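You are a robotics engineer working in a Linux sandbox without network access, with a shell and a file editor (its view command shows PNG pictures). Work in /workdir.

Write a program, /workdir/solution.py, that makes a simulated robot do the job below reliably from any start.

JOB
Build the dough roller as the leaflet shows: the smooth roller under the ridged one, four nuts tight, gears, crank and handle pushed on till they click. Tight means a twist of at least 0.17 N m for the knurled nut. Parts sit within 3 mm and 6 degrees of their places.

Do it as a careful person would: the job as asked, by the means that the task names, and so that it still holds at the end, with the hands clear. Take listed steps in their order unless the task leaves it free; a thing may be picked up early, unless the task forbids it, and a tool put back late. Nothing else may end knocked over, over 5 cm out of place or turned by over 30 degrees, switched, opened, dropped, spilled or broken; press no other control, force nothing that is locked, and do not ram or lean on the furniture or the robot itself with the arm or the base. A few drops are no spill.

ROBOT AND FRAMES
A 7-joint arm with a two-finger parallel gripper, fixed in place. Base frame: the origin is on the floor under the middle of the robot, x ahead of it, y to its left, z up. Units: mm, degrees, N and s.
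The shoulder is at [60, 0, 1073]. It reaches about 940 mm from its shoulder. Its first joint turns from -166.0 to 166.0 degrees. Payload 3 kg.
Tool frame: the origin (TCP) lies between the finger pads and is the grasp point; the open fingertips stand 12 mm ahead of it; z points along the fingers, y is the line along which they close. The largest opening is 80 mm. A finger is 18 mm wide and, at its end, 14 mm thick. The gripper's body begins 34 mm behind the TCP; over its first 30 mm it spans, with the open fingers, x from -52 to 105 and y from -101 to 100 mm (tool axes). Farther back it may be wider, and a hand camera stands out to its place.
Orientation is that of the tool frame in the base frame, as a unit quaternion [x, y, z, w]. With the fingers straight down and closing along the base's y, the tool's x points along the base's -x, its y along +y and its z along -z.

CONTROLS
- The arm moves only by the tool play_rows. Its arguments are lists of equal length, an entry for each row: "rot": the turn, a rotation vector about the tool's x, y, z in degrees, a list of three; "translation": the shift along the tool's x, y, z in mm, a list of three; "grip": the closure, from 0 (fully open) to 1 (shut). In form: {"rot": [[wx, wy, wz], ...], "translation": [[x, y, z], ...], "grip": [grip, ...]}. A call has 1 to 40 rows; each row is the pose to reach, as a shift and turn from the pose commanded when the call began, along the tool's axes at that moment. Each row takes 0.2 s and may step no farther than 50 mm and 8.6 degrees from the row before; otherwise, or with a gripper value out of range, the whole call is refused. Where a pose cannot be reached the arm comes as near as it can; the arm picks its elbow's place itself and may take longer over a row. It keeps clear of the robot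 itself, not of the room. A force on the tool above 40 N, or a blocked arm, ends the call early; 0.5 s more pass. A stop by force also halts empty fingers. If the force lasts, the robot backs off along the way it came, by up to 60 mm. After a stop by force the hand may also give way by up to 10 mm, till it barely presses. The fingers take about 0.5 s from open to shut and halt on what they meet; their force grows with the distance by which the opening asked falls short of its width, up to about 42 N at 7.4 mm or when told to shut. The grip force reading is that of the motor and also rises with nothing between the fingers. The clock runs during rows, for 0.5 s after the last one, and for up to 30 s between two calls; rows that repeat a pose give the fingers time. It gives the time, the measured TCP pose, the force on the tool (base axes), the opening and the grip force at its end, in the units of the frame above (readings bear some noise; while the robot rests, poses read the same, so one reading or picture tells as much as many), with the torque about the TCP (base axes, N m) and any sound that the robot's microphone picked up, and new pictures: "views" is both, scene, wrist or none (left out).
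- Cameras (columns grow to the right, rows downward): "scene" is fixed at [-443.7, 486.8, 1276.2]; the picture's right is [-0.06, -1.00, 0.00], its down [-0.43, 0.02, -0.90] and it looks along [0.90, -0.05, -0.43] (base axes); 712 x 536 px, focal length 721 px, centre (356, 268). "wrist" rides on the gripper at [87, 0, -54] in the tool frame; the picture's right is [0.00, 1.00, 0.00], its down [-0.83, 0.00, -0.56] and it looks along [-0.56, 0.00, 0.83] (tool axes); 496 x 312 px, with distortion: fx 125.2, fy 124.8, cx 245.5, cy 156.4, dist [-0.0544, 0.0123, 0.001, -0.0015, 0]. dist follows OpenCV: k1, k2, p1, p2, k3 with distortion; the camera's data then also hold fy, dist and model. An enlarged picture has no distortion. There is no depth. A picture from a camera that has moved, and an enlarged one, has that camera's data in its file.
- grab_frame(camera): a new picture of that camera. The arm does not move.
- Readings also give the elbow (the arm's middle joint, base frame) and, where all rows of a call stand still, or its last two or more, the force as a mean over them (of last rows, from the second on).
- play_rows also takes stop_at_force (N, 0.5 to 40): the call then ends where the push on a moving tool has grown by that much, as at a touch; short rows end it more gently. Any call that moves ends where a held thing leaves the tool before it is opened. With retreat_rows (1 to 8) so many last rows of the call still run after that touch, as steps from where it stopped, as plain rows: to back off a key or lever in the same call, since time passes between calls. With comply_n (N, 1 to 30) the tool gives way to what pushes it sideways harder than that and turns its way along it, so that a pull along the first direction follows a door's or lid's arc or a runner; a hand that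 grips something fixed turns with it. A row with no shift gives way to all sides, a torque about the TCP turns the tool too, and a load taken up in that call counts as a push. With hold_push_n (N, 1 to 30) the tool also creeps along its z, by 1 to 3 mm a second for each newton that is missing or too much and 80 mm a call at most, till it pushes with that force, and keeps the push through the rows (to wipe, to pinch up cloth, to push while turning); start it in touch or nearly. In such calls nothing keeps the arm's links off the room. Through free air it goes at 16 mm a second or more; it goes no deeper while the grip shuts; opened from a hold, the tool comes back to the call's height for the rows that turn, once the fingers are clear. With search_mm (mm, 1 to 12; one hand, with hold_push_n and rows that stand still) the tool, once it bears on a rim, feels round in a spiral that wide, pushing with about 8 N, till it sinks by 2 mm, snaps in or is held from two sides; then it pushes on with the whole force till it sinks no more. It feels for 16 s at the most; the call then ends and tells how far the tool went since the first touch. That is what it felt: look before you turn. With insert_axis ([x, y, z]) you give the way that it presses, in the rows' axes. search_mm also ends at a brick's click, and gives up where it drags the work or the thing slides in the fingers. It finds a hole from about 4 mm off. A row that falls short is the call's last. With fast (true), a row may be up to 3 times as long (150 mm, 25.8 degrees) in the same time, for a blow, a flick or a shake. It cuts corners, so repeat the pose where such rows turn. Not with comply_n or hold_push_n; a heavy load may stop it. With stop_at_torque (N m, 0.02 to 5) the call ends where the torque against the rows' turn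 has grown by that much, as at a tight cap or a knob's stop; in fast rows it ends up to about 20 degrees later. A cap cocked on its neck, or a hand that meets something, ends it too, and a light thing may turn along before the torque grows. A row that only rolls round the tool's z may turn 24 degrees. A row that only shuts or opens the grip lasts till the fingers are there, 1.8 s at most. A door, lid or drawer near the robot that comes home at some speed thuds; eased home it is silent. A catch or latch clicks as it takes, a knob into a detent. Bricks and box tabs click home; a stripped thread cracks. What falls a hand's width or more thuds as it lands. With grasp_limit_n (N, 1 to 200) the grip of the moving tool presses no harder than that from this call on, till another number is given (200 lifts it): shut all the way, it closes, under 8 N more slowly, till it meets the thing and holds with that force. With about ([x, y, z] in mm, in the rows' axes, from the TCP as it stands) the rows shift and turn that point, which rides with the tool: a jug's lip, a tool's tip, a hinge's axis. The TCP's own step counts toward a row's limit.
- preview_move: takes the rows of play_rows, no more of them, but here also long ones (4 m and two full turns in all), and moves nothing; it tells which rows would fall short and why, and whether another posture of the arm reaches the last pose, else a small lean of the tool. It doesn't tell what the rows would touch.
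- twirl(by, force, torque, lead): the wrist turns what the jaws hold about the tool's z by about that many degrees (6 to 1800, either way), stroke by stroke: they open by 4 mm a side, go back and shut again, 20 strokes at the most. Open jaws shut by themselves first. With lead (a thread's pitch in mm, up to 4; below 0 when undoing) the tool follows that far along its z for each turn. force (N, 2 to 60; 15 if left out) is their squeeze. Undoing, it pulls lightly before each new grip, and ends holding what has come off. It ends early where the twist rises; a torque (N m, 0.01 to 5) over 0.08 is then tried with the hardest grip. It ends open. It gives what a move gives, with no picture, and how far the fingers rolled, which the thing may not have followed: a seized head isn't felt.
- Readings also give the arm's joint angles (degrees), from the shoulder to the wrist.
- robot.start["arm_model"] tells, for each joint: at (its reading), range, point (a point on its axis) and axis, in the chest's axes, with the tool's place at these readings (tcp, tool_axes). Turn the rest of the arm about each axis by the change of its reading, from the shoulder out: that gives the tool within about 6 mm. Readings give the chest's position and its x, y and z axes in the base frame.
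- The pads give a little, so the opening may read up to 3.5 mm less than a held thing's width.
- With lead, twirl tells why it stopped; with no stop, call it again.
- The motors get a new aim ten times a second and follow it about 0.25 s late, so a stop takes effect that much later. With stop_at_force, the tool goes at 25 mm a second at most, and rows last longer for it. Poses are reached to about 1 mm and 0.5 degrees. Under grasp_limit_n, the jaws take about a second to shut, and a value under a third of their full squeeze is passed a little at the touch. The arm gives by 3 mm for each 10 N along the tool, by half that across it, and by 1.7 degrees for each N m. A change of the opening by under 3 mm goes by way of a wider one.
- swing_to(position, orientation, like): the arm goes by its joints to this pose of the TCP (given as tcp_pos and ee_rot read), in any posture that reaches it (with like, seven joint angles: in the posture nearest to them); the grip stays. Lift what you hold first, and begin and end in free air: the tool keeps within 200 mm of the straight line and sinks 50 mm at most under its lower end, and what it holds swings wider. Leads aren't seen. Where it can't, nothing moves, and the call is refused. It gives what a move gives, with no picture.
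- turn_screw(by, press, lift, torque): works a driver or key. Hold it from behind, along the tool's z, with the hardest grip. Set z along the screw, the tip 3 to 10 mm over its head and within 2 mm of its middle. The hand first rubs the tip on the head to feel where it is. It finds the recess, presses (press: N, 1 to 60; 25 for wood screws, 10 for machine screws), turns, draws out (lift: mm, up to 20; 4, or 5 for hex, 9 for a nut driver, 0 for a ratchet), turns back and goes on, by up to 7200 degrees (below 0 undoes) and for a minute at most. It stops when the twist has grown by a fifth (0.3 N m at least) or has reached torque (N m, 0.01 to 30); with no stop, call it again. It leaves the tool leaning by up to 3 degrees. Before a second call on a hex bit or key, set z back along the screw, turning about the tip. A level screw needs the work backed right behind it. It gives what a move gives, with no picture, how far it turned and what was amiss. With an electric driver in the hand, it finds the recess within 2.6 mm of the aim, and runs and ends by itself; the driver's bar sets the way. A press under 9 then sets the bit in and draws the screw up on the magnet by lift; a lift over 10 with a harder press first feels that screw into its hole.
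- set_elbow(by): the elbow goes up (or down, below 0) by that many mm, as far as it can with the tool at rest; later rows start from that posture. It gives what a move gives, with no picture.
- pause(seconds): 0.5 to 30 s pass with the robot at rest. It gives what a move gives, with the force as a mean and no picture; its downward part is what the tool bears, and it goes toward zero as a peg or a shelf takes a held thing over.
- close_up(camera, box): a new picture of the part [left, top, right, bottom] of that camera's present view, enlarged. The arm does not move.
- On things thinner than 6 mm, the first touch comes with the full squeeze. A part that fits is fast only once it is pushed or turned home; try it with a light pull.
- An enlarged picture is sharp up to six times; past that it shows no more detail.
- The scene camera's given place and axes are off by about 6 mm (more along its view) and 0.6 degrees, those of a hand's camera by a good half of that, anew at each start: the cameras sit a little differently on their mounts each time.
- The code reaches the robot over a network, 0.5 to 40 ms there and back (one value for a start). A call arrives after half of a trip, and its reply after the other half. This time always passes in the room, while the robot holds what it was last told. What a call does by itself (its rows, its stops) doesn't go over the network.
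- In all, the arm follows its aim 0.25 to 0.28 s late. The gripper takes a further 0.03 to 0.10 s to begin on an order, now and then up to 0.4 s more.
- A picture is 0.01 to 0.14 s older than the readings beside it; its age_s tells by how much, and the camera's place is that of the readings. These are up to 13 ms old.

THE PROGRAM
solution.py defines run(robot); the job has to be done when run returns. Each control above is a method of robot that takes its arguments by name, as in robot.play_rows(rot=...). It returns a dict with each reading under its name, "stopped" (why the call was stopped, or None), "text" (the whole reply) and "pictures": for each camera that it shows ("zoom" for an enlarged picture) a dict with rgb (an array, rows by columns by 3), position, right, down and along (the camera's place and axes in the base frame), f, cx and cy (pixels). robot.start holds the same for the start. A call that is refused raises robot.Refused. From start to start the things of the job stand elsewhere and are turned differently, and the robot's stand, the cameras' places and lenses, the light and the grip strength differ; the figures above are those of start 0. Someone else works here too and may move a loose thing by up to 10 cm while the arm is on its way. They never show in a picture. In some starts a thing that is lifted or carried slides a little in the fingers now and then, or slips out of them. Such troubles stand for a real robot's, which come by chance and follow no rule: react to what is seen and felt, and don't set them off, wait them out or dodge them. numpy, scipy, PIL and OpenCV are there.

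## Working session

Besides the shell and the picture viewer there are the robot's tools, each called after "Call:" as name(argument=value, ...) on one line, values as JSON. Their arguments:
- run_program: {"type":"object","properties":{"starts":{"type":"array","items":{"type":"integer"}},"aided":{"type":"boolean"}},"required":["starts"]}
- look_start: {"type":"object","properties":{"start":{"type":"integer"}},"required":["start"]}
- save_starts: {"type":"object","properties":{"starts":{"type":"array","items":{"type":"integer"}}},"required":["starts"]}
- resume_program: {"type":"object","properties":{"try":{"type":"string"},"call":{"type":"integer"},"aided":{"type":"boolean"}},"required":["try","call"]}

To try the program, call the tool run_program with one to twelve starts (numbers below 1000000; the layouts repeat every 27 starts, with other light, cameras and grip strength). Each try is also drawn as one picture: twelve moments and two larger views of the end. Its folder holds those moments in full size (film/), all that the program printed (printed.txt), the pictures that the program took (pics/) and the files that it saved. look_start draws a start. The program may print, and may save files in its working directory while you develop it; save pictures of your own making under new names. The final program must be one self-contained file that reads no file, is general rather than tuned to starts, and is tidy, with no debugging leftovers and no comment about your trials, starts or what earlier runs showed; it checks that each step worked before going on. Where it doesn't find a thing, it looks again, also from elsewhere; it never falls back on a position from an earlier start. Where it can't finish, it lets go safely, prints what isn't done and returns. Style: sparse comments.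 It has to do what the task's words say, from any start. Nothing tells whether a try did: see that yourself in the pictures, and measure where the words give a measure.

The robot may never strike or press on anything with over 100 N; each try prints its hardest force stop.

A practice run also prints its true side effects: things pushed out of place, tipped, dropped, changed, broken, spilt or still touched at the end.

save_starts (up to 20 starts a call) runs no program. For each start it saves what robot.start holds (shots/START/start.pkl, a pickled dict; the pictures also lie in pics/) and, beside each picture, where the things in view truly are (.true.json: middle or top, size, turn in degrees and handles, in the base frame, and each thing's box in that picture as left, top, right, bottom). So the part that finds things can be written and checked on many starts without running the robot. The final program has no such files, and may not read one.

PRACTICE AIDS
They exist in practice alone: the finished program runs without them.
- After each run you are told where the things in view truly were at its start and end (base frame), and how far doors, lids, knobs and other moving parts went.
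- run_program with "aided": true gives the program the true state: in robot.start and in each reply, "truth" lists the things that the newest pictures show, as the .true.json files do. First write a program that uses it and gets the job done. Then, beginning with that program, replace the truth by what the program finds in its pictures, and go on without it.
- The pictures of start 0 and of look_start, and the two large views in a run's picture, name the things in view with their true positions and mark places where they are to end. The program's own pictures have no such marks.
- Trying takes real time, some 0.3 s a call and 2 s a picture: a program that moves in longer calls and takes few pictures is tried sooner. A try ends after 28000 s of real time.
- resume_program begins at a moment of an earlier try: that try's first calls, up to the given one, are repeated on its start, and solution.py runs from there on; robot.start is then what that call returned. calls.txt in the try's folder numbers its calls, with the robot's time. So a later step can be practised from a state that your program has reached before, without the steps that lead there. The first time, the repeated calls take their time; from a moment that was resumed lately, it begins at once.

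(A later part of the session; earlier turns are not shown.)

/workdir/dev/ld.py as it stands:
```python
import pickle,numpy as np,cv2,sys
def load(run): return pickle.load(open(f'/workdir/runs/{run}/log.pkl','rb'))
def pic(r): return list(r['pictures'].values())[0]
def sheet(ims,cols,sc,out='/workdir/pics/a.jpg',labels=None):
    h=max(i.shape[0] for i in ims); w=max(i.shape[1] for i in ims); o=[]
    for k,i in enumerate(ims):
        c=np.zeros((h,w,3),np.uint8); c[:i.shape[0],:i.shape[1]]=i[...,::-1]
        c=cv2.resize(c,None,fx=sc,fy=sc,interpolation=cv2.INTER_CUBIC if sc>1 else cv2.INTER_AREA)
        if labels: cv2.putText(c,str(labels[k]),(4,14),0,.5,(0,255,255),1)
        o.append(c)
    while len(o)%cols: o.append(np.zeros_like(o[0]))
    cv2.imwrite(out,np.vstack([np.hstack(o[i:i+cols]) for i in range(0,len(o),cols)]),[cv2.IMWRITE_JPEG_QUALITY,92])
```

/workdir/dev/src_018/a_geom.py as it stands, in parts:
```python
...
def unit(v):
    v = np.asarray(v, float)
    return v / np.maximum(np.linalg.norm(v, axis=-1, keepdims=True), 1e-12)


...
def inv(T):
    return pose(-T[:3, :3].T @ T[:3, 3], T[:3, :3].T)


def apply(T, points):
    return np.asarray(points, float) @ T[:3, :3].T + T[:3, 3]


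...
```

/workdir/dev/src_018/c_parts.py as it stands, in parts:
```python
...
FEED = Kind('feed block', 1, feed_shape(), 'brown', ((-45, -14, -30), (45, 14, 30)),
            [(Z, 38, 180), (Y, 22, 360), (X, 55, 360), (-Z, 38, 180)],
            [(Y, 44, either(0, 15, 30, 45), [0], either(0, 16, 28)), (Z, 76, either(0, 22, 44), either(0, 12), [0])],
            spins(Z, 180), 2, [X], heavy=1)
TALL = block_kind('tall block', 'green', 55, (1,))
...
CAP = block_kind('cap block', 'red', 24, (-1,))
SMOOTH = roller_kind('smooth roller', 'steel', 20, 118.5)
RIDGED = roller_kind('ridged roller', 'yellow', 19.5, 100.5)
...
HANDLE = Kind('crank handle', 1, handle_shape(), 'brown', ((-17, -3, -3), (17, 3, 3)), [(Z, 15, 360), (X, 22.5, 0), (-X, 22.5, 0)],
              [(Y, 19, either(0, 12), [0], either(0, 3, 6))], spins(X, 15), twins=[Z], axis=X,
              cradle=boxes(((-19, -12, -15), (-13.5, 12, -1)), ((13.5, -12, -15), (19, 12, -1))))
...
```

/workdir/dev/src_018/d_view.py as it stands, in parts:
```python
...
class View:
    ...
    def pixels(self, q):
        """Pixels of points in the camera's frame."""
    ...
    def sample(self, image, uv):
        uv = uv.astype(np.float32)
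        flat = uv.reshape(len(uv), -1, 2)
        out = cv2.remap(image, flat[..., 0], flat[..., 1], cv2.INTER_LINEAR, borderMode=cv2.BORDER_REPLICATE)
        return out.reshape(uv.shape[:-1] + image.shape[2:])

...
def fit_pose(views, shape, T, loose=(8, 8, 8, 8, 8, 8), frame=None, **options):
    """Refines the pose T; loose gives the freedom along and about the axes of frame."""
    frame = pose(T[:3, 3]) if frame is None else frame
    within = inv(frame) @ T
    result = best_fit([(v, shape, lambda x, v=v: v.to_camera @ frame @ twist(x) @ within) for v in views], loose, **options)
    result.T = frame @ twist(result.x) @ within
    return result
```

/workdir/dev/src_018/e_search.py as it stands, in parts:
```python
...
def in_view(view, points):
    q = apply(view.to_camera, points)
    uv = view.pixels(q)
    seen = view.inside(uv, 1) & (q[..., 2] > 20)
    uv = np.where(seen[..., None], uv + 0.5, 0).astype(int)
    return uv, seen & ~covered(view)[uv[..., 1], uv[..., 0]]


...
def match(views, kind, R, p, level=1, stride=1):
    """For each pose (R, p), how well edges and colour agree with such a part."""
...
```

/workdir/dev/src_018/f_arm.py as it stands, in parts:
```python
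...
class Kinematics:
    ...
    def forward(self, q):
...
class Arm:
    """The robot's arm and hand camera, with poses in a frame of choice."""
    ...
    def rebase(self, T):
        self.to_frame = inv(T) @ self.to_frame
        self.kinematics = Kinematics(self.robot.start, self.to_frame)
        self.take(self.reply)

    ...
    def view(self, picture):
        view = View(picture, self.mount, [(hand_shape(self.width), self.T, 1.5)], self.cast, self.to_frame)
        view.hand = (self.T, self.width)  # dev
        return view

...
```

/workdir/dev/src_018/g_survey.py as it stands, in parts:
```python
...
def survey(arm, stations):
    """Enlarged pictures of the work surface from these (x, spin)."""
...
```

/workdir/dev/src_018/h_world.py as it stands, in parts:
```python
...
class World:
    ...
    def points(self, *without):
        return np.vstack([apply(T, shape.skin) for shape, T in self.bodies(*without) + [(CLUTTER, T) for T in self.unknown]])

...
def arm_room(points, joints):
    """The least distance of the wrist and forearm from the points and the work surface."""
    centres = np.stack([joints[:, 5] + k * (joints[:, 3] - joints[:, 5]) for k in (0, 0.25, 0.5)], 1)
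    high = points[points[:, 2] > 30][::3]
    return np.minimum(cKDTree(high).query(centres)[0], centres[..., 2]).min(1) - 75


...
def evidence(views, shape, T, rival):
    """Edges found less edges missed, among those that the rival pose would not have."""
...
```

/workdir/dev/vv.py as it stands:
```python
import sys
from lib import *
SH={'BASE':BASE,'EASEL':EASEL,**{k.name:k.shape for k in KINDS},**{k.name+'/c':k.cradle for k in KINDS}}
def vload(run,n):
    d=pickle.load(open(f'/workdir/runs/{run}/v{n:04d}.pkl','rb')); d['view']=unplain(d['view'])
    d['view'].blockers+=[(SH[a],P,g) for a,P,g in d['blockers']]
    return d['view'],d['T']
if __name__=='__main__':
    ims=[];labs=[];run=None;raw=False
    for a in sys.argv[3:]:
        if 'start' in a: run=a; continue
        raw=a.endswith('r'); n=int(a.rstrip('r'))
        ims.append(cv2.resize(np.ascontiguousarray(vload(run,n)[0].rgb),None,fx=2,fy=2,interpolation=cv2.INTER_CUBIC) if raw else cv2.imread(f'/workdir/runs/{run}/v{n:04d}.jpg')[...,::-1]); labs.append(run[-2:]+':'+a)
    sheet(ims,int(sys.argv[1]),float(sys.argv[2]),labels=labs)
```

```bash
cd /workdir/dev; W=165 ./L 018_start10 | awk -F'[][ ]' '$2>=1007 && $2<1075' | grep -v "\] go \|elbow\|base now\|found\|at grasp\|gripped" | head -34; echo; W=165 ./L 018_start10 | awk -F'[][ ]' '$2>=868 && $2<905' | grep "crank\|fit\|before" | head -20
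```

```text
[1007 2339 5924] look crank handle 0.90 0.91 moved [0.78 -3.35 0.34] [-0.01 0. 0.1]
[1007 2339 5924] twin crank handle -0.57 1.00
[1007 2339 5924] plan crank handle False 19.00 [0. 0. 6.] c1.0 tilt0 lean(-0.0 +0.0) spin91 z15 op34 sh0 | c0.8 tilt0 lean(+0.0 +0.0) spin-0 z21 op34 sh0 |
[1013 2348 5930] hold crank handle 0.85 [-0.65 -0.77 0.08 0.15 -0.19 -0.22] [0.93 0.19 0.66 0.99 0.98 0.5]
[1016 2354 5937] hold crank handle 0.85 [-0.37 0.5 1.14 -0.1 0.71 0.18] [0.94 0.2 0.68 0.99 0.96 0.54]
[1017 2357 5941] set down crank handle [0.4 -1.11 0.33] [-0.07 0.78 0.3] c0.8 tilt0 lean(+0.0 +0.0) spin-0 z21 op34 sh0 |
[1028 2373 5960] twin crank handle 6.23 1.00
[1028 2373 5970] twin crank handle 0.18 -0.91
[1028 2373 5970] examined crank handle (0.77 0.91) [2.68 -0.92 -2.69] [0.17 0.39 -0.91]
[1028 2373 5970] plan crank handle True 19.00 [0. 0. 6.] c1.9 tilt5 lean(-0.1 +0.0) spin179 z18 op34 sh0 | c1.2 tilt27 lean(-0.3 +0.4) spin-177 z33 op25 sh0 |
[1030 2398 5980] look crank handle 0.89 0.91 moved [1.51 0.45 2.67] [0.06 9.96 0.18]
[1030 2398 5980] twin crank handle 2.33 1.00
[1030 2398 5981] stroke crank handle [370.84 -95.15 23.63] [-0. -50. 0.] [0. 0. 0.] 90
[1032 2408 5986] on it [0.9 -0.4 1.34] [-0.14 0. 0.7] TOUCH
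[1033 2414 5996] stroked [0.39 -48.23 -23.3] [-0.9 5.27 7.28] 
[1044 2429 6016] twin crank handle -0.01 0.99
[1044 2429 6026] twin crank handle 2.86 -0.29
[1044 2429 6026] examined crank handle (0.87 0.85) [-1.01 29.98 -0.03] [-0. -0.16 0.99]
[1044 2429 6027] stroke crank handle [370.03 -95.17 23.6] [-0. -50. 0.] [0. 0. 0.] 90
[1046 2453 6037] on it [0.3 -0.94 1.57] [0.35 -0.07 0.1] TOUCH
[1047 2459 6046] stroked [-0.71 -46.87 -23.17] [-0.67 6.21 6.53] 
[1058 2474 6065] twin crank handle 3.81 1.00
[1058 2474 6071] twin crank handle 4.71 0.81
[1058 2474 6071] examined crank handle (0.86 0.85) [0.24 29.64 -0.08] [0. 0.01 1.]
[1058 2474 6071] stroke crank handle [370.07 -95.53 23.52] [-0. -50. 0.] [0. 0. 0.] 90
[1060 2492 6080] on it [-1.09 -0.23 1.55] [-0.14 0.28 -0.] TOUCH
[1061 2499 6092] stroked [-1.75 -46.37 -23.3] [-0.93 6.27 7.19] 
[1072 2514 6113] twin crank handle -0.21 0.98
[1072 2514 6120] twin crank handle 3.03 -0.67
[1072 2514 6120] examined crank handle (0.83 0.85) [-0.43 30.74 0.03] [0. -0.18 0.98]
[1072 2514 6120] stroke crank handle [369.84 -94.79 23.55] [-0. -50. 0.] [0. 0. 0.] 90
[1074 2532 6131] on it [1.54 1.43 1.42] [0.35 -0.21 -0.6] TOUCH

[873 1940 5173] crank now 0.96 174 [-0.68 0.12 -0.14 0.64 0.03 -0.02] [100.58 -0.93 71.04] 63.64
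[874 1940 5175] placed roller crank 0.85 174 0.74 [0.45 0.01 0.35] [-0.34 -0.05 -0.] [101.04 -0.92 71.39]
[874 1940 5176] STEP crank handle
[874 1940 5177] plan crank handle True 19.00 [12. 0. 6.] c1.4 tilt0 lean(+0.0 -0.0) spin-1 z16 op34 sh0 | c0.8 tilt34 lean(+0.0 +0.6) spin180 z35 op25 sh0 |
[878 1952 5183] look crank handle 0.91 0.91 moved [-2.88 -1.07 5.48] [-0.01 -0. 0.77]
[878 1952 5183] twin crank handle -0.78 1.00
[878 1952 5183] plan crank handle True 19.00 [0. 0. 6.] c0.8 tilt0 lean(+0.0 -0.0) spin-0 z21 op34 sh0 | c1.2 tilt34 lean(+0.0 +0.6) spin180 z35 op25 sh0 |
[883 1960 5190] hold crank handle 0.84 [-0.78 -0.57 0.08 0.12 0.16 -0.07] [0.91 0.19 0.67 0.99 1. 0.51]
[885 1967 5201] crank now 0.94 174 [0.04 -0.07 0.07 -0.01 0.01 -0.02] [100.63 -1.03 71.01] 63.63
[885 1967 5201] fit c1.2 tilt33 lean(+0.0 +0.6) spin180 z34 op23 sh0 |
[887 1972 5207] hold crank handle 0.84 [0.35 0.22 -0. -0.05 -0.58 -0.15] [0.79 0.19 0.59 0.99 0.9 0.51]
[888 1972 5208] crank now 0.97 51 [0.61 -0.39 0.02 -0.95 -0.01 -0.01] [101.23 -1.22 70.67] 62.68
[890 1975 5211] before [30.68 0.11 0.03] 0.17 None
[898 2004 5299] crank now 0.94 174 [-0.74 0.07 -0.02 1. 0.02 -0.02] [100.5 -1.17 70.73] 63.67
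[898 2004 5299] fit c1.5 tilt34 lean(+0.0 +0.6) spin180 z34 op23 sh0 |
[900 2010 5309] hold crank handle 0.83 [0.26 0.36 0.31 -0.08 0.51 0.04] [0.81 0.21 0.61 0.99 0.94 0.55]
[901 2010 5310] crank now 0.94 55 [0.39 -0.31 0.06 -1.28 -0.01 -0.01] [100.89 -1.36 70.47] 62.40
[903 2013 5314] before [31.03 0.43 -0.03] 0.26 None
```

```bash
cd /workdir/dev; W=150 ./L 018_start18 | awk -F'[][ ]' '$2>=835' | grep "handle\|before\|push" | grep -v found| head -30; for s in 17 18; do W=120 ./L 018_start$s | grep examined | head -10 | cut -d' ' -f5- ; done
```

```text
[854 2062 4486] before [23.41 -0.44 0.] 0.28 None
[862 2075 4514] STEP crank handle
[862 2075 4515] plan crank handle True 19.00 [0. 0. 6.] c0.8 tilt0 lean(-0.0 -0.0) spin-179 z21 op34 sh0 | c1.1 tilt30 lean(+0.0 +0.5) spin-0 z44 op25
[865 2084 4521] look crank handle 0.84 0.91 moved [0.63 1.1 0.02] [0.01 -0.01 -0.99]
[865 2084 4521] twin crank handle 0.77 1.00
[865 2084 4521] plan crank handle True 19.00 [0. 0. 6.] c0.8 tilt0 lean(+0.0 -0.0) spin180 z21 op34 sh0 | c1.1 tilt30 lean(+0.0 +0.5) spin-0 z44 op25 
[870 2093 4533] hold crank handle 0.75 [-0.71 -0.24 -0.46 0.05 0.65 -0.13] [0.66 0.3 0.93 0.99 1.58 0.81]
[875 2108 4558] hold crank handle 0.69 [0.86 -0.45 0.14 0.09 0.67 -0.26] [0.63 0.28 0.89 0.99 1.67 0.8]
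[878 2113 4566] before [31.75 -0.12 -1.03] 0.43 None
[885 2141 4675] push 8 [-7.91 -2.08 -2.22] [-0.05 0.46 0.04] 16.70 hardest press of base, trunk or arm so far: 43 n
[886 2142 4676] push 12 [-7.99 -2.01 -2.22] [-0.06 0.04 -0.04] 16.70 hardest press of base, trunk or arm so far: 43 n
[887 2144 4678] push 16 [-7.99 -2.01 -2.22] [-0.12 0.13 -0.2] 16.70 hardest press of base, trunk or arm so far: 43 n
[894 2164 4712] hold crank handle 0.76 [-2.09 0.59 -0.31 -0.12 -0.33 0.5] [0.73 0.3 0.96 0.99 1.4 0.79]
[895 2168 4717] set down crank handle [-3.05 -0.29 0.76] [-1.27 -0.99 2.] c1.5 tilt1 lean(-0.0 -0.0) spin179 z21 op24 sh0 |
[897 2171 4719] TROUBLE the crank handle did not go into its place
[907 2187 4743] twin crank handle 3.17 0.98
[907 2187 4749] twin crank handle -5.30 0.66
[907 2187 4749] examined crank handle (0.89 0.92) [0.07 -0.61 -2.34] [0.17 -0.13 0.98]
[907 2187 4749] plan crank handle True 19.00 [0. 0. 3.] c2.1 tilt5 lean(-0.1 +0.0) spin178 z16 op34 sh0 | c2.0 tilt27 lean(-0.3 +0.4) spin-177 z31 op2
[909 2210 4767] look crank handle 0.89 0.91 moved [1.42 0.4 2.3] [0.18 9.88 0.45]
[909 2210 4767] twin crank handle 1.89 1.00
[909 2210 4767] plan crank handle True 19.00 [0. 0. 6.] c1.6 tilt15 lean(-0.3 +0.0) spin179 z21 op34 sh0 | c0.7 tilt27 lean(-0.3 +0.4) spin-177 z33 op
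[915 2220 4781] hold crank handle 0.81 [0.33 -0.36 -0.73 0.05 1.25 -0.07] [0.69 0.18 0.46 0.97 0.5 0.54]
[920 2231 4802] hold crank handle 0.80 [0.37 0.29 -0.36 -0.05 0.03 -0.] [0.71 0.18 0.45 0.97 0.49 0.55]
[923 2234 4807] before [30.51 0.34 -0.55] 0.44 None
[931 2244 4839] placed crank handle 0.93 83 0.91 [-0.03 -0.04 -1.23] [0. 0.14 0.11] [138.73 -17.72 26.94]
feed block (0.97 0.89) [-0.37 1.63 -2.1] [0. 0. 1.]
smooth roller (0.76 0.77) [0.25 0.48 -2.16] [-0. 0.03 1.]
tall block (0.98 0.98) [1.72 0.34 -0.64] [-0.07 -0.15 0.99]
middle block (0.96 0.96) [0.87 0.6 -0.3] [0. 0. -1.]
cap block (0.90 0.90) [-0.1 0.63 -0.55] [-0. 0. 1.]
gear (0.67 0.63) [-1.09 0.83 -0.03] [-0. -0.13 0.99]
knurled nut (0.92 0.92) [-0.76 1.14 -2.71] [-0.02 -0.01 1.]
knurled nut (0.86 0.86) [-12.12 2.77 8.89] [-0.03 0.01 1.]
crank handle (0.75 0.75) [1.96 0.61 -0.07] [0. -0.1 1.]
roller crank (0.72 0.73) [-0.28 0.86 -7.91] [0. -0. 1.]
ridged roller (0.93 0.94) [0.61 0.68 -2.47] [0. 0.02 1.]
guard plate (0.96 0.96) [1.07 0.26 -0.63] [0. -0. 1.]
tall block (0.99 0.99) [4.53 0.92 0.56] [-0.1 -0.16 0.98]
middle block (0.99 0.99) [0.54 0.47 -0.57] [0. -0. 1.]
cap block (0.98 0.98) [0.5 0.23 -2.86] [-0. 0. 1.]
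gear (0.82 0.82) [-0.2 0.94 -0.15] [0. 0.02 1.]
knurled nut (0.84 0.84) [0.11 0.55 -0.2] [0. -0. 1.]
knurled nut (0.74 0.92) [0.05 0.33 -1.93] [0.04 0.04 -1.]
outlet ramp (0.83 0.83) [0.64 -0.78 -0.17] [-0. -0. 1.]
knurled nut (0.72 0.74) [0.28 -0.01 -0.1] [0. 0. 1.]
```

```bash
cd /workdir/dev; grep -l "hardest press" ../runs/01[4-8]_start*/texts.txt; W=175 ./L 018_start18 | awk -F'[][ ]' '$2>=870 && $2<=896' | head -30; f=../runs/018_start18/texts.txt; n=$(grep -n "hardest press" $f | head -1 | cut -d: -f1); sed -n "$((n-13)),$((n+3))p" $f | cut -c1-220
```

```text
../runs/015_start7/texts.txt
../runs/018_start18/texts.txt
[870 2093 4533] hold crank handle 0.75 [-0.71 -0.24 -0.46 0.05 0.65 -0.13] [0.66 0.3 0.93 0.99 1.58 0.81]
[871 2096 4537] go [134.27 -0. 175.5] height 125.73 off (1.70 0.24) [15. 29. 10. 100. -6. 51. -108.] None
[872 2096 4541] crank now 0.87 177 [-0.09 0.06 0.03 0.39 -0.01 0.] [100.01 -0.05 71.21] 45.26
[872 2096 4541] fit c1.4 tilt30 lean(+0.0 +0.5) spin-0 z44 op24 sh0 |
[874 2108 4555] go [185.73 -35.19 43.73] height 163.73 off (1.05 0.35) [13. 39. 10. 112. 70. 6. -3.] None
[875 2108 4558] hold crank handle 0.69 [0.86 -0.45 0.14 0.09 0.67 -0.26] [0.63 0.28 0.89 0.99 1.67 0.8]
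[876 2108 4561] crank now 0.94 134 [-1.54 -0.86 0.24 -1.14 0.06 -0.15] [98.47 -0.82 70.77] 44.12
[878 2113 4566] before [31.75 -0.12 -1.03] 0.43 None
[879 2114 4571] at [30.62 0.73 -0.03] 0.52 [-1.34 0.63 -0.2] hardest press of base, trunk or arm so far: 43 n | TOUCH
[880 2115 4575] remedy 1 [30.13 -0.33 0.47] [1.84 -0.28 -0.2]
[881 2132 4657] at [29.42 -2.03 -1.93] 2.11 [8. -0.01 -0.18] the tool went since the first touch: [-1.4, -0.3, -2.5] | hardest press of base, trunk or arm so far: 43 n
[882 2133 4660] remedy 2 [29.42 -2.31 -2.03] [8.41 0.37 1.5]
[883 2137 4669] at [22.91 -1.61 -2.83] 1.07 [-0.08 0.08 -0.19] hardest press of base, trunk or arm so far: 43 n
[884 2140 4672] at [-2.97 -1.79 -2.52] 1.16 [0.04 0.16 -0.11] hardest press of base, trunk or arm so far: 43 n
[885 2141 4675] push 8 [-7.91 -2.08 -2.22] [-0.05 0.46 0.04] 16.70 hardest press of base, trunk or arm so far: 43 n
[886 2142 4676] push 12 [-7.99 -2.01 -2.22] [-0.06 0.04 -0.04] 16.70 hardest press of base, trunk or arm so far: 43 n
[887 2144 4678] push 16 [-7.99 -2.01 -2.22] [-0.12 0.13 -0.2] 16.70 hardest press of base, trunk or arm so far: 43 n
[890 2156 4696] go [134.27 -0. 175.5] height 181.41 off (0.42 0.41) [15. 29. 10. 100. -6. 51. -107.] None
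[891 2156 4703] crank now 0.90 159 [0.53 0.16 -0.47 -0.03 0.03 -0.] [99. -0.33 70.75] 68.09
[893 2164 4711] go [366.06 -94.24 66.02] height 106.02 off (3.16 0.29) [-2. 47. 5. 86. -5. 48. -129.] None
[894 2164 4712] hold crank handle 0.76 [-2.09 0.59 -0.31 -0.12 -0.33 0.5] [0.73 0.3 0.96 0.99 1.4 0.79]
[895 2168 4717] set down crank handle [-3.05 -0.29 0.76] [-1.27 -0.99 2.] c1.5 tilt1 lean(-0.0 -0.0) spin179 z21 op24 sh0 |
time_s: 1937.7
tcp_pos: [777.9, 193.2, 801.1]
ee_rot: [0.894, -0.362, 0.218, 0.15]
wrist_force: [0.4, 0.2, -0.1]
moment: [0.01, 0.01, 0.03]
grip_width: 55.1
grip_force: 0.0
joint angles: [18.7, 53.4, 1.6, 79.9, -44.1, 47.8, -85.7]
elbow: [346.7, 98.5, 1193.7]
joints allow a turn about the tool's z of: [250.0, -130.0]
the forearm leant on something, up to 44 N
chest position: [0.1, -0.4, 1073.1]
chest axes: [[1.0, 0.0, 0.0001], [0.0, 1.0, 0.0001], [-0.0001, -0.0001, 1.0]]
hardest press of base, trunk or arm so far: 43 N
stops so far: 1
stopped in row 6: the arm was blocked (forearm on something outside); the commanded pose is now the measured one
#792 play_rows {'rot': (8, [0.0, 0.0, 0.0]), 'translation': (8, [25.06, 0.0, -43.27]), 'grip': (8, 0.31)}
```

```bash
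cd /workdir/dev; W=175 ./L 018_start18 | awk -F'[][ ]' '$2>=780 && $2<=803' | grep -v "found\|twin" | head -20;  f=../runs/015_start7/texts.txt; grep -h "leant" $f | head -3; n=$(grep -n "leant" $f | head -1 | cut -d: -f1); sed -n "$((n-11)),$((n))p" $f | cut -c1-150 | grep "^#\|joint an\|tcp"; python - <<'E'
from lib import *
run='018_start18'
class R: pass
R.start=pickle.load(open(f'/workdir/shots/18/start.pkl','rb'))
d=pickle.load(open(f'/workdir/runs/{run}/survey.pkl','rb')); frame=d['frame']
arm=Arm(R); arm.rebase(frame)
q=np.array([[18.7, 53.4, 1.6, 79.9, -44.1, 47.8, -85.7]])
Rm,p,pts,ax=arm.kinematics.forward(q); print(p,Rm[0]); print(pts[0]); print(ax[0])
w=World(); print(arm_room(w.points(),pts))
E
```

```text
[782 1914 4271] cinch True 10.70 [-0.21 -0.19 -0.12 0.1 0.2 0.24 0.17] [22.7 21.8 21.7 21.6 21.6 22.1 22.3]
[785 1918 4276] base now 0.91 434 [-0.41 -0.71 -0.11 0.26] [0.16 0.14 0.25 0.12]
[786 1918 4277] placed knurled nut 0.96 76 0.84 [0.12 -0.2 -0.78] [-0.93 0.51 0.] [75.12 26.8 147.22]
[786 1918 4277] STEP gear
[786 1918 4285] plan gear True 40.50 [12. 0. 6.] c1.0 tilt31 lean(+0.5 -0.1) spin-178 z26 op56 sh0 | c2.1 tilt52 lean(-0.5 +0.6) spin13 z75 op46 sh0 |
[788 1932 4294] go [263.72 26.09 90.4] height 190.40 off (1.91 0.38) [18. 50. 3. 80. -43. 52. -90.] None
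[789 1932 4296] look gear 0.75 0.91 moved [-0.49 0.67 -0.05] [-0. 0.01 -0.82]
[789 1932 4297] plan gear True 40.50 [12. 0. 6.] c0.7 tilt31 lean(+0.5 -0.1) spin-178 z26 op56 sh0 | c2.1 tilt52 lean(-0.5 +0.6) spin13 z75 op46 sh0 |
[791 1938 4303] at grasp [0.59 6.64 22.74] [0.14 0.42 -0.1] stopped in row 6: the arm was blocked (forearm on something outside); the commanded pose is now the measured one
[793 1944 4308] go [275.3 12.31 260.] height 96.15 off (2.19 0.41) [14. 38. -0. 71. 0. 71. -0.] None
[795 1944 4310] TROUBLE the fingers did not get hold of the gear
[795 1944 4317] plan gear True 40.50 [12. 0. 6.] c0.9 tilt30 lean(-0.5 -0.0) spin1 z26 op56 sh0 | c2.1 tilt52 lean(-0.5 +0.6) spin13 z75 op46 sh0 |
[797 1956 4324] go [287.8 -57.37 90.89] height 110.89 off (2.53 0.28) [5. 54. -2. 69. 24. 79. 39.] None
[798 1956 4326] look gear 0.78 0.88 moved [0.4 -0.42 0.13] [0.01 0. -0.73]
[798 1956 4327] plan gear True 40.50 [12. 0. 6.] c0.7 tilt30 lean(-0.5 -0.0) spin0 z26 op56 sh0 | c2.1 tilt52 lean(-0.5 +0.6) spin13 z75 op46 sh0 |
[801 1964 4332] at grasp [-0.79 -0.75 0.3] [-0.17 0.34 0.45] None
[802 1965 4334] gripped 39.10 40.50 [0.15 0.11 0.12]
the wrist leant on something, up to 46 N
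the wrist leant on something, up to 7 N
#976 play_rows {'rot': (13, [0.02, -1.17, 0.24]), 'translation': (13, [37.48, 2.19, 29.63]), 'grip': (13, 1.0), 'stop_at_force': 6}
tcp_pos: [702.0, 190.9, 819.7]
joint angles: [64.8, 53.1, -46.5, 107.9, -40.1, 24.0, 118.5]
[[264.65  24.75  49.04]] [[ 0.87 -0.01  0.5 ]
 [ 0.05 -0.99 -0.1 ]
 [ 0.5   0.11 -0.86]]
[[-105.9  -619.5   321.19]
 [-105.9  -619.5   321.19]
 [   6.25 -391.76  509.37]
 [  25.9  -346.75  443.18]
 [ 165.23  -40.95  239.78]
 [ 165.23  -40.95  239.78]
 [ 214.18   35.19  134.85]]
[[ 0.    0.    1.  ]
 [-0.9   0.44 -0.  ]
 [ 0.35  0.72  0.6 ]
 [-0.9   0.43  0.02]
 [ 0.3   0.66 -0.69]
 [-0.86 -0.12 -0.49]
 [ 0.5  -0.1  -0.86]]
[48.14]
```

```bash
cd /workdir/dev; cat > t25.py <<'E'
from vv import *
import re
def lead(view,kind,T):
    r=T@kind.twins[0]; return evidence([view],kind.shape,T,r)-evidence([view],kind.shape,r,T)
for kind in (HANDLE,RIDGED,SMOOTH):
  print(kind.name)
  for d in sorted(glob.glob('/workdir/runs/01[68]_start*')):
    run=os.path.basename(d); out=[]
    for l in open(d+'/log.txt'):
        m=re.match(r'\[(\d+) \d+ \d+\] (look|hold|placed) '+kind.name,l)
        if m and len(out)<9:
            try: v,T=vload(run,int(m.group(1)))
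            except Exception as e: continue
            out.append('%s%.1f'%(m.group(2)[0],lead(v,kind,T)))
    if out: print('  ',run[1:3]+':'+run[9:],' '.join(out))
E
python t25.py; cat src/d_view.py | sed -n 60,164p
```

```text
crank handle
   16:13 l3.3 h4.8 h4.3 p3.9
   16:15 l4.0 h4.4 h4.3 p5.1
   16:16 l1.1 h4.6 h4.5 p3.0
   18:10 l-0.8 h-1.9 h0.6 h-0.3 h0.8 l-0.6 h-0.9 h-1.2 l2.3
   18:12 l0.0 l5.3 l1.7 h5.2 h4.8 p3.5
   18:15 l3.6 h4.8 h4.2 p3.0
   18:18 l0.8 h-2.1 h-2.9 h-1.2 l1.9 h5.1 h5.0 p3.1
   18:4 l3.6 h4.6 h4.3 p4.8
ridged roller
   16:10 l9.1 h6.5 h7.9 p6.5
   16:11 l4.4 h2.1 h1.6 p1.3
   16:13 l2.1 h5.5 h7.6 p4.3
   16:15 l6.0 h8.0 h7.9 p4.1
   16:16 l4.9 h6.8 h7.5 p7.5
   16:4 l8.0 h7.1 h5.9 p8.0
   18:10 l7.7 h3.8 h0.8 p8.7
   18:11 l6.4 h2.7 h2.3 p4.0
   18:12 l8.6 h7.7 h7.3 p6.6
   18:15 l6.1 h7.2 h5.9 p5.1
   18:17 l7.9 h4.7 h4.6 p7.5
   18:18 l3.0 h6.2 h6.1 p6.7
   18:4 l8.3 h5.4 h6.9 p4.7
   18:7 l-1.7 h2.7 h5.4 p-2.7
smooth roller
   16:10 l2.1 l5.7 h3.9 h-0.4 p7.5 p2.7
   16:11 l3.5 h3.1 h1.8 p7.3
   16:13 l5.5 h3.9 h4.8 p8.8 p7.7
   16:15 l7.2 h3.4 l5.5 h3.1 h-1.6 p6.8
   16:16 l6.9 h4.3 h0.5 p7.2
   16:4 l7.2 h6.1 h6.4 p9.3
   16:7 l2.0 h2.4 h2.7 p4.5
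   18:10 l4.8 h6.9 h7.0 p9.5
   18:11 l2.5 l3.9 h0.6 h0.4 p6.1
   18:12 l5.8 h6.3 h7.2 p9.7
   18:15 l5.6 h3.2 h1.3 p6.1
   18:17 l8.0 h3.9 h3.5 p9.0
   18:18 l5.2 h3.3 h-3.5 p7.7
   18:4 l7.8 h6.0 h7.0 p9.2
   18:7 l2.6 h3.1 h4.2 p4.1
            back = inv(T)
            hidden |= shape.hides(apply(back, self.eye), apply(back, points), grow)
        return hidden

    def sample(self, image, uv):
        uv = uv.astype(np.float32)
        flat = uv.reshape(len(uv), -1, 2)
        out = cv2.remap(image, flat[..., 0], flat[..., 1], cv2.INTER_LINEAR, borderMode=cv2.BORDER_REPLICATE)
        return out.reshape(uv.shape[:-1] + image.shape[2:])

    def find_edges(self, uv, normals, reach):
        """Offset along each normal to the likeliest edge, and that edge's contrast."""
        steps = np.arange(-2 * int(reach + 3), 2 * int(reach + 3) + 1) * 0.5
        along = normals[:, ::-1] * [1, -1]
        grid = (uv[:, None, None] + steps[None, :, None, None] * normals[:, None, None]
                + np.array([-1.2, 0, 1.2])[None, None, :, None] * along[:, None, None])
        profile = self.sample(self.smooth, grid).mean(2)
        slope = np.linalg.norm(profile[:, 2:] - profile[:, :-2], axis=2)
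        left, mid, right = slope[:, :-2], slope[:, 1:-1], slope[:, 2:]
        at = steps[2:-2]
        merit = np.where((mid >= left) & (mid > right), np.sqrt(mid), 0) * np.exp(-(at / reach) ** 2)
        i, best = np.arange(len(uv)), merit.argmax(1)
        l, m, r = left[i, best], mid[i, best], right[i, best]
        fine = np.clip(0.25 * (r - l) / np.maximum(2 * m - l - r, 1e-3), -0.25, 0.25)
        return at[best] + fine, np.where(merit[i, best] > 0, m, 0)


def seen_edges(view, shape, M, world=None):
    """The shape's edge points that the view shows; M takes the shape to the camera."""
    points, ways, weights = shape.outline(inv(M)[:3, 3])
    q = apply(M, points)
    uv = view.pixels(q)
    along = view.pixels(apply(M, points + 0.1 * ways)) - uv
    keep = view.inside(uv) & (q[:, 2] > 10) & (np.linalg.norm(along, axis=1) > 0.025 * view.focal[0] / np.abs(q[:, 2]))
    if view.blockers and keep.any():
        keep &= ~view.blocked(apply(view.T, q))
    return points[keep], uv[keep], unit(along[keep])[:, ::-1] * [1, -1], weights[keep]


class Fit:
    """Parameters x, the share of edges found, their spread in pixels, and how well x is fixed."""

    def __init__(self, x, share, spread, count, sigma):
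        self.x, self.share, self.spread, self.count, self.sigma = x, share, spread, count, sigma


def fit_edges(terms, loose, reaches=(4, 3, 2, 1.2, 0.8, 0.6), x0=None):
    """Fits parameters to edges. A term is (view, shape, f), where f(x) takes the shape to the camera."""
    loose = np.asarray(loose, float)
    x = np.zeros(len(loose)) if x0 is None else np.array(x0, float)
    result = Fit(x, 0.0, 9.0, 0, loose)
    for reach in reaches:
        J, e, w, prior, scale = [], [], [], [], []
        for view, shape, place in terms:
            M = place(x)
            points, uv, normals, weights = seen_edges(view, shape, M)
            if len(points) < 3:
                continue
            pixels = max(1.5, reach * view.focal[0] / np.median(apply(M, points)[:, 2]))
            offset, contrast = view.find_edges(uv, normals, min(pixels, 30))
            J.append(np.column_stack([((view.pixels(apply(place(x + d), points)) - uv) * normals).sum(1) / 0.01
                                      for d in 0.01 * np.eye(len(x))]))
            e.append(offset)
            w.append(weights * np.clip((contrast - 0.8) / 4, 0, 1))
            prior.append(weights)
            scale.append(np.full(len(uv), pixels))
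        if not J:
            return result
        J = np.vstack(J)
        e, w, prior, scale = (np.concatenate(a) for a in (e, w, prior, scale))
        dx = np.zeros(len(x))
        for width in (1.0, 0.6, 0.35, 0.35):
            robust = w / (1 + ((e - J @ dx) / np.maximum(width * scale, 0.7)) ** 2) ** 2
            H = (J.T * robust) @ J / 4 + np.diag(loose ** -2.0)
            dx = np.linalg.solve(H, J.T @ (robust * e) / 4 - x / loose ** 2)
        x = x + dx
        left = np.abs(e - J @ dx)
        near = np.clip(2.0 - left, 0, 1)
        result = Fit(x, float((w * near).sum() / prior.sum()),
                     float(np.sqrt((w * near * left ** 2).sum() / max((w * near).sum(), 1e-9))),
                     int(len(e)), np.sqrt(np.diag(np.linalg.inv(H))))
    return result


def best_fit(terms, loose, tries=0, good=0.88, **options):
    """Fits from further starting points while too few of the edges are found."""
    loose, dice = np.asarray(loose, float), np.random.default_rng(0)
    best = fit_edges(terms, loose, **options)
    for k in range(tries):
        if best.share > good:
            break
        kick = dice.normal(size=len(loose)) * loose
        x0 = best.x + kick * (dice.random(len(loose)) < 0.4) if k % 2 else kick * 0.8
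        fit = fit_edges(terms, loose, x0=x0, **options)
        best = max(best, fit, key=lambda f: f.share - 0.004 * ((f.x / loose) ** 2).sum())
    return best


def fit_pose(views, shape, T, loose=(8, 8, 8, 8, 8, 8), frame=None, **options):
    """Refines the pose T; loose gives the freedom along and about the axes of frame."""
    frame = pose(T[:3, 3]) if frame is None else frame
    within = inv(frame) @ T
    result = best_fit([(v, shape, lambda x, v=v: v.to_camera @ frame @ twist(x) @ within) for v in views], loose, **options)
    result.T = frame @ twist(result.x) @ within
    return result
```

```bash
cd /workdir/dev; W=60 ./L 018_start18 | grep "hold crank h\|look crank h" | cut -d' ' -f1 | tr -d '[' | tr '\n' ' '; python vv.py 3 0.5 018_start18 865r 870r 915r 018_start10 878r 887r 887
```

```text
865 870 875 894 909 915 920 
```

View /workdir/pics/a.jpg

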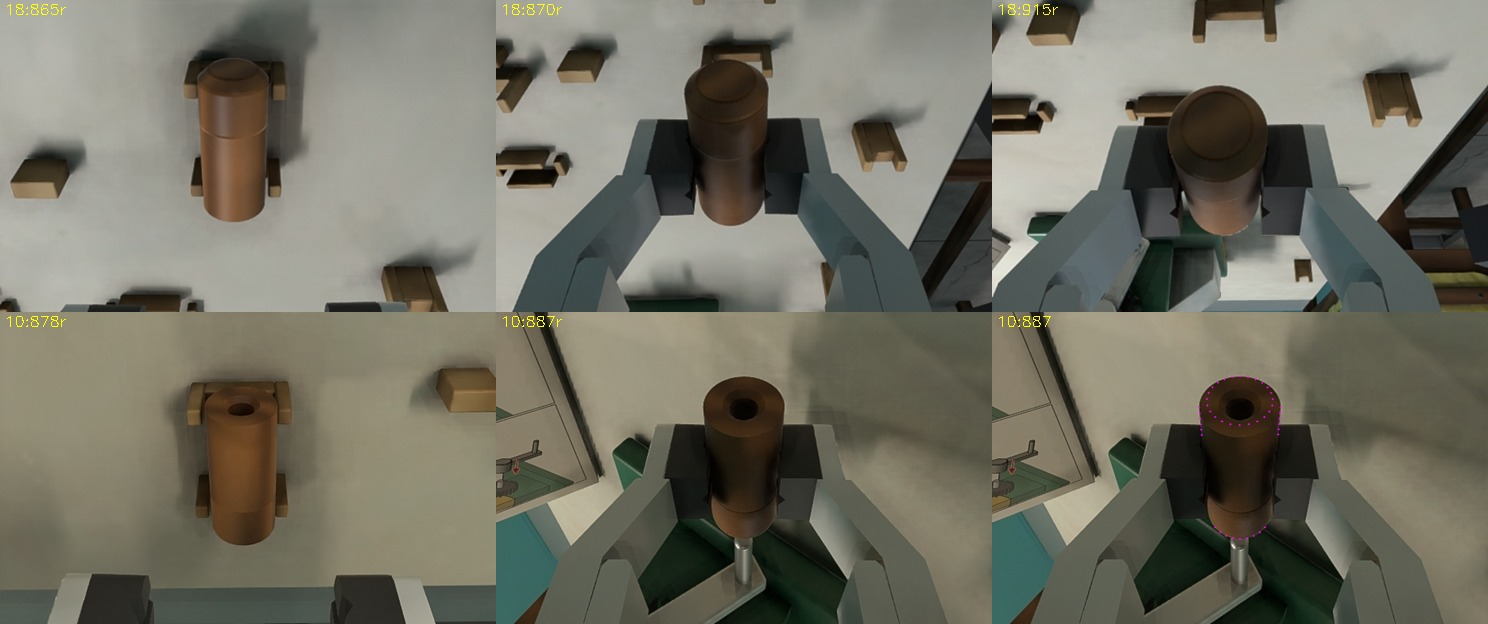

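```bash
cd /workdir/dev; cat > t25.py <<'E'
from vv import *
import re
def lead(view,kind,T):
    A,B=(fit_pose([view],kind.shape,P,(1.5,1.5,1.5,1,1,1),reaches=(2,1.5,1,0.7)) for P in (T,T@kind.twins[0]))
    return evidence([view],kind.shape,A.T,A.T@kind.twins[0])-evidence([view],kind.shape,B.T,B.T@kind.twins[0]),A.share-B.share
for kind in (HANDLE,RIDGED,SMOOTH,CAP,TALL,FEED)[int(sys.argv[1]):int(sys.argv[2])]:
  print(kind.name)
  for d in sorted(glob.glob('/workdir/runs/01[68]_start*'))[int(sys.argv[3]):]:
    run=os.path.basename(d); out=[]
    for l in open(d+'/log.txt'):
        m=re.match(r'\[(\d+) \d+ \d+\] (look|hold|placed) '+kind.name,l)
        if m and len(out)<9:
            try: v,T=vload(run,int(m.group(1)))
            except Exception as e: continue
            out.append('%s%.1f/%.0f'%(m.group(2)[0],*(np.array(lead(v,kind,T))*[1,100])))
    if out: print('  ',run[1:3]+':'+run[9:],' '.join(out))
E
python t25.py 0 2 0
```

```text
crank handle
   16:13 l3.3/28 h4.8/38 h3.4/12 p-1.3/17
   16:15 l-0.7/22 h4.5/43 h2.1/5 p-1.5/19
   16:16 l-0.7/19 h2.1/6 h1.8/6 p-1.9/18
   18:10 l0.8/16 h-2.5/33 h1.4/10 h1.3/10 h1.3/10 l-1.1/19 h1.5/11 h-3.4/26 l-0.3/18
   18:12 l-1.3/9 l0.4/18 l-1.2/15 h5.3/13 h4.9/10 p-0.6/22
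   18:15 l-0.7/22 h4.9/45 h1.9/8 p-1.2/18
   18:18 l0.7/-12 h-2.1/-6 h-1.9/-12 h-1.1/-7 l1.3/19 h5.2/9 h5.4/10 p-2.5/18
   18:4 l0.5/16 h2.1/8 h1.7/9 p-1.1/20
ridged roller
   16:10 l9.3/1 h6.9/2 h8.6/-2 p6.9/3
   16:11 l6.2/14 h2.1/17 h2.6/16 p0.2/7
   16:13 l2.6/0 h5.5/3 h7.6/2 p4.2/0
   16:15 l6.6/7 h8.7/4 h7.9/-1 p4.2/2
   16:16 l3.6/4 h7.6/3 h8.4/2 p7.3/2
   16:4 l6.8/13 h7.7/1 h6.8/-2 p7.7/3
   18:10 l9.5/15 h3.8/18 h-0.5/12 p7.0/14
   18:11 l6.1/14 h2.8/17 h2.2/15 p3.5/11
   18:12 l2.1/2 h7.7/3 h7.4/1 p7.0/3
   18:15 l6.3/6 h7.1/3 h5.8/-1 p5.1/2
   18:17 l9.5/13 h5.0/12 h4.6/10 p5.9/14
   18:18 l2.1/2 h5.2/0 h6.7/2 p6.7/4
   18:4 l6.8/12 h5.4/1 h7.2/-1 p4.9/1
   18:7 l-0.8/-2 h3.8/4 h-5.2/5 p-1.4/-0
```

```bash
cd /workdir/dev; cat > t26.py <<'E'
from vv import *
import re
def ratio(view,T):
    eye=apply(inv(T),view.eye); side=np.sign(eye[0]); facing=side*unit(eye-22.5*side*X)[0]
    rings=np.array([[[(side*x,r*np.cos(a),r*np.sin(a)) for a in np.arange(12)*np.pi/6] for r in (1.3,6.5)] for x in (20.5,21.5,22.5,23.5,24.5)])
    uv,seen=in_view(view,apply(T,rings))
    b=np.median(view.rgb[uv[...,1],uv[...,0]].sum(-1),axis=-1)
    return side,facing,(b[:,0]/b[:,1]).min(),seen.all()
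for d in sorted(glob.glob('/workdir/runs/01[4568]_start*')):
    run=os.path.basename(d); out=[]
    for l in open(d+'/log.txt'):
        m=re.match(r'\[(\d+) \d+ \d+\] (look|hold|placed) crank handle',l)
        if m and len(out)<9:
            try: v,T=vload(run,int(m.group(1)))
            except Exception as e: continue
            s,f,r,ok=ratio(v,T); out.append('%s%s f%.1f %.2f%s|'%(m.group(2)[0],'+' if s>0 else '-',f,r,'' if ok else '?'))
    if out: print('  ',run[1:3]+':'+run[9:],' '.join(out))
E
python t26.py
```

```text
   14:0 l+ f0.5 0.86| h+ f0.8 1.11?| h+ f0.8 0.99?| p+ f0.5 0.46|
   14:1 l+ f0.4 0.77| h+ f0.7 1.08?| h+ f0.7 0.98?| p+ f0.5 0.73|
   14:7 l+ f0.4 0.83| h+ f0.7 1.07?| h+ f0.7 1.02?| p+ f0.4 0.71|
   14:8 l+ f0.5 0.88| l- f0.4 0.74| h- f0.7 0.90| h- f0.8 0.94?| h- f0.8 0.92?| h- f0.8 0.92?| h- f0.8 0.89?| p+ f0.5 0.41|
   15:0 l+ f0.5 0.87| h+ f0.8 1.08?| h+ f0.7 1.04?| p+ f0.3 0.70|
   15:1 l+ f0.5 0.85| h+ f0.7 0.97?| h+ f0.7 1.03?| p+ f0.3 0.82|
   15:14 l+ f0.4 0.77| h+ f0.7 1.05?| h+ f0.7 1.03?| p+ f0.3 0.67|
   15:8 l+ f0.4 0.98| h+ f0.8 1.02?| h+ f0.8 1.05?| p+ f0.3 0.73|
   15:9 l+ f0.5 0.98| h+ f0.7 0.50?| h+ f0.7 0.42?| p+ f0.3 0.65|
   16:13 l+ f0.5 0.88| h+ f0.8 1.09?| h+ f0.8 1.10?| p+ f0.3 0.60|
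   16:15 l+ f0.4 0.90| h+ f0.7 1.06| h+ f0.7 1.02?| p+ f0.3 0.80|
   16:16 l+ f0.4 0.94| h+ f0.8 1.00?| h+ f0.8 1.02?| p+ f0.3 0.75|
   18:10 l+ f0.5 0.94| h+ f0.7 0.34?| h+ f0.7 0.16?| h+ f0.7 0.22| h+ f0.7 0.09?| l+ f0.4 0.45| h+ f0.7 0.24?| h+ f0.7 0.33| l+ f0.5 0.92|
   18:12 l+ f0.5 0.40| l+ f0.6 1.16| l+ f0.4 1.14| h+ f0.9 1.06?| h+ f0.9 1.06?| p+ f0.3 0.74|
   18:15 l+ f0.4 0.92| h+ f0.7 1.05?| h+ f0.7 1.07?| p+ f0.3 0.71|
   18:18 l- f0.4 0.70| h- f0.7 0.84?| h- f0.7 0.89?| h- f0.7 0.80?| l+ f0.5 0.96| h+ f0.9 1.10?| h+ f0.9 1.11?| p+ f0.3 0.80|
   18:4 l+ f0.4 0.94| h+ f0.8 1.00?| h+ f0.8 1.06?| p+ f0.3 0.74|
```

```bash
cd /workdir/dev; python - <<'E'
s=open('t26.py').read()
s=s.replace("for r in (1.3,6.5)] for x in (20.5,21.5,22.5,23.5,24.5)]","for r in (1.5,6.0)] for x in np.arange(19,26.5,1)]")
s=s.replace("b=np.median(view.rgb[uv[...,1],uv[...,0]].sum(-1),axis=-1)","b=np.sort(view.sample(view.smooth,view.pixels(apply(view.to_camera@T,rings))).sum(-1),-1)")
s=s.replace("(b[:,0]/b[:,1]).min(),seen.all()","(b[:,0,8]/b[:,1,2]).min(),True")
open('t26.py','w').write(s)
E
python t26.py;  W=60 ./L 015_start9 | grep "hold crank h" | cut -d' ' -f1 | tr -d '[' | tr '\n' ' '
```

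```text
   14:0 l+ f0.5 0.97| h+ f0.8 1.00| h+ f0.8 1.00| p+ f0.5 1.03|
   14:1 l+ f0.4 1.02| h+ f0.7 0.97| h+ f0.7 1.01| p+ f0.5 1.21|
   14:7 l+ f0.4 1.00| h+ f0.7 0.98| h+ f0.7 0.99| p+ f0.4 1.15|
   14:8 l+ f0.5 0.74| l- f0.4 1.03| h- f0.7 0.99| h- f0.8 0.94| h- f0.8 0.95| h- f0.8 0.95| h- f0.8 0.93| p+ f0.5 1.06|
   15:0 l+ f0.5 1.00| h+ f0.8 1.03| h+ f0.7 1.01| p+ f0.3 1.01|
   15:1 l+ f0.5 1.01| h+ f0.7 1.00| h+ f0.7 1.00| p+ f0.3 1.04|
   15:14 l+ f0.4 0.97| h+ f0.7 1.01| h+ f0.7 1.02| p+ f0.3 1.02|
   15:8 l+ f0.4 0.97| h+ f0.8 0.99| h+ f0.8 1.02| p+ f0.3 1.03|
   15:9 l+ f0.5 1.03| h+ f0.7 1.05| h+ f0.7 1.06| p+ f0.3 1.01|
   16:13 l+ f0.5 0.99| h+ f0.8 1.01| h+ f0.8 1.00| p+ f0.3 1.05|
   16:15 l+ f0.4 1.00| h+ f0.7 1.00| h+ f0.7 1.02| p+ f0.3 1.06|
   16:16 l+ f0.4 0.99| h+ f0.8 1.01| h+ f0.8 1.01| p+ f0.3 1.02|
   18:10 l+ f0.5 0.64| h+ f0.7 0.57| h+ f0.7 0.79| h+ f0.7 0.72| h+ f0.7 0.81| l+ f0.4 0.69| h+ f0.7 0.52| h+ f0.7 0.55| l+ f0.5 1.05|
   18:12 l+ f0.5 0.66| l+ f0.6 1.03| l+ f0.4 1.03| h+ f0.9 1.09| h+ f0.9 1.07| p+ f0.3 1.01|
   18:15 l+ f0.4 0.94| h+ f0.7 1.01| h+ f0.7 1.03| p+ f0.3 0.97|
   18:18 l- f0.4 1.00| h- f0.7 0.96| h- f0.7 0.97| h- f0.7 0.99| l+ f0.5 1.00| h+ f0.9 1.07| h+ f0.9 1.04| p+ f0.3 1.00|
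   18:4 l+ f0.4 0.99| h+ f0.8 1.00| h+ f0.8 1.03| p+ f0.3 1.01|
657 662 
```

```bash
cd /workdir/dev; p(){ echo "-- $1"; W=165 ./L $1 | awk -F'[][ ]' -v a=$2 -v b=$3 '$2>=a && $2<=b' | grep -v "\] go \|elbow\|base now\|found\|twin" | tail -${4:-7}; }; p 018_start11 265 274 5; p 018_start12 38 62 12; p 018_start15 40 48 5; p 018_start11 141 143 2; p 018_start12 716 735 5; p 018_start18 706 722 5; f=../runs/018_start17/texts.txt; n=$(grep -n "passed its limit" $f | head -1 | cut -d: -f1); sed -n "$((n-14)),$((n))p" $f | cut -c1-190 | grep "^#"
```

```text
-- 018_start11
[268 533 1123] at grasp [-0.74 0.68 -0.14] [0.18 -0.06 0.03] None
[269 534 1124] gripped 0.20 74.00 [0.03 -0.11 0.01]
[274 541 1130] gone cap block [-162.7 -17.05 11.81] 0.00
[274 541 1131] TROUBLE the fingers did not get hold of the cap block
[274 541 1131] plan cap block True 74.00 [5. 0. 9.] c0.6 tilt15 lean(-0.2 +0.1) spin-18 z21 op80 sh0 | c0.3 tilt15 lean(+0.3 -0.0) spin180 z134 op80 sh0 |
-- 018_start12
[41 91 350] at grasp [0.06 0.55 0.11] [0.06 0.04 -0.29] None
[42 92 354] gripped 47.10 44.00 [-0.33 -0.13 0.15]
[47 100 362] TROUBLE the fingers did not get hold of the outlet ramp
[47 100 364] plan outlet ramp False 44.00 [45. 0. 0.] c5.1 tilt30 lean(+0.3 +0.4) spin-123 z25 op80 sh0 | c1.9 tilt30 lean(-0.4 -0.4) spin45 z25 op59 sh0 |
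[49 107 370] look outlet ramp 0.97 0.91 moved [7.96 -2.65 -0.03] [-0.01 -0.01 7.33]
[49 107 370] plan outlet ramp False 44.00 [45. 0. 0.] c4.9 tilt30 lean(+0.3 +0.4) spin-134 z25 op59 sh0 | c1.9 tilt30 lean(-0.4 -0.4) spin45 z25 op59 sh0 |
[52 113 374] at grasp [0.01 0.07 0.24] [-0.02 -0.02 0.2] None
[53 114 379] gripped 44.10 44.00 [-0.11 -0.18 0.3]
[55 116 384] hold outlet ramp 0.88 [-0.64 -0.13 0.23 0.47 0.58 -0.03] [0.91 0.37 0.6 0.6 1.05 0.48]
[58 125 401] hold outlet ramp 0.98 [-0.14 -0.67 0.03 -0. 0.26 -0.13] [0.9 0.36 0.58 0.56 1.03 0.47]
[59 128 407] set down outlet ramp [0.9 0.52 -0.49] [0. -0.28 0.1] c1.9 tilt30 lean(-0.4 -0.4) spin45 z25 op59 sh0 |
[61 132 410] plan outlet ramp True 44.00 [-15. 0. -3.] c0.2 tilt0 lean(+0.0 +0.0) spin45 z22 op59 sh0 | c0.6 tilt0 lean(+0.0 +0.0) spin-0 z38 op50 sh0 |
-- 018_start15
[42 89 375] at grasp [0.45 -0.18 1.05] [0.2 0.45 -0.12] None
[43 90 376] gripped 0.10 24.00 [-0.13 -0.16 -0.03]
[48 96 383] gone knurled nut [144.56 87.76 7.01] 0.00
[48 96 383] TROUBLE the fingers did not get hold of the knurled nut
[48 96 384] plan outlet ramp True 44.00 [-15. 0. -3.] c0.2 tilt0 lean(+0.0 -0.0) spin44 z22 op59 sh0 | c0.5 tilt0 lean(+0.0 +0.0) spin-0 z38 op50 sh0 |
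-- 018_start11
[143 285 733] look smooth roller 0.54 0.91 moved [-0.64 1.04 0.01] [0. 0.02 0.12]
[143 285 733] TROUBLE the smooth roller is not where it was
-- 018_start12
[730 1474 3770] plan knurled nut True 24.00 [0. 0. 8.] c1.3 tilt0 lean(-0.0 -0.0) spin15 z15 op39 sh0 | c1.6 tilt0 lean(+0.0 +0.0) spin15 z156 op30 sh0 |
[732 1486 3775] look knurled nut 0.81 0.91 moved [-0.49 -0.08 0.15] [-0. 0.01 -0.01]
[732 1486 3775] plan knurled nut True 24.00 [0. 0. 8.] c1.3 tilt0 lean(-0.0 -0.0) spin15 z15 op39 sh0 | c1.6 tilt0 lean(+0.0 +0.0) spin15 z156 op30 sh0 |
[734 1491 3778] at grasp [0.98 -0.01 0.03] [-0.23 -0.28 0.18] None
[735 1492 3780] gripped 22.40 24.00 [-0.4 -0.06 0.47]
-- 018_start18
[708 1660 3688] TROUBLE the knurled nut is not where it was
[720 1678 3712] examined knurled nut (0.72 0.74) [0.28 -0.01 -0.1] [0. 0. 1.]
[720 1678 3712] plan knurled nut True 24.00 [0. 0. 8.] c1.3 tilt0 lean(+0.0 +0.0) spin15 z15 op39 sh0 | c1.6 tilt0 lean(+0.0 +0.0) spin15 z156 op30 sh0 |
[722 1691 3719] look knurled nut 0.81 0.91 moved [-0.59 0. 0.14] [-0.01 0.01 -0.]
[722 1691 3719] plan knurled nut True 24.00 [0. 0. 8.] c1.2 tilt0 lean(-0.0 -0.0) spin15 z15 op39 sh0 | c1.6 tilt0 lean(+0.0 +0.0) spin15 z156 op30 sh0 |
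#829 play_rows {'rot': (28, [0.0, 0.0, 0.0]), 'translation': (28, [0.07, -50.0, 0.23]), 'grip': (28, 1.0), 'hold_push_n': 7, 'insert_axis': [0.0, 0.0, 1.0]}
```

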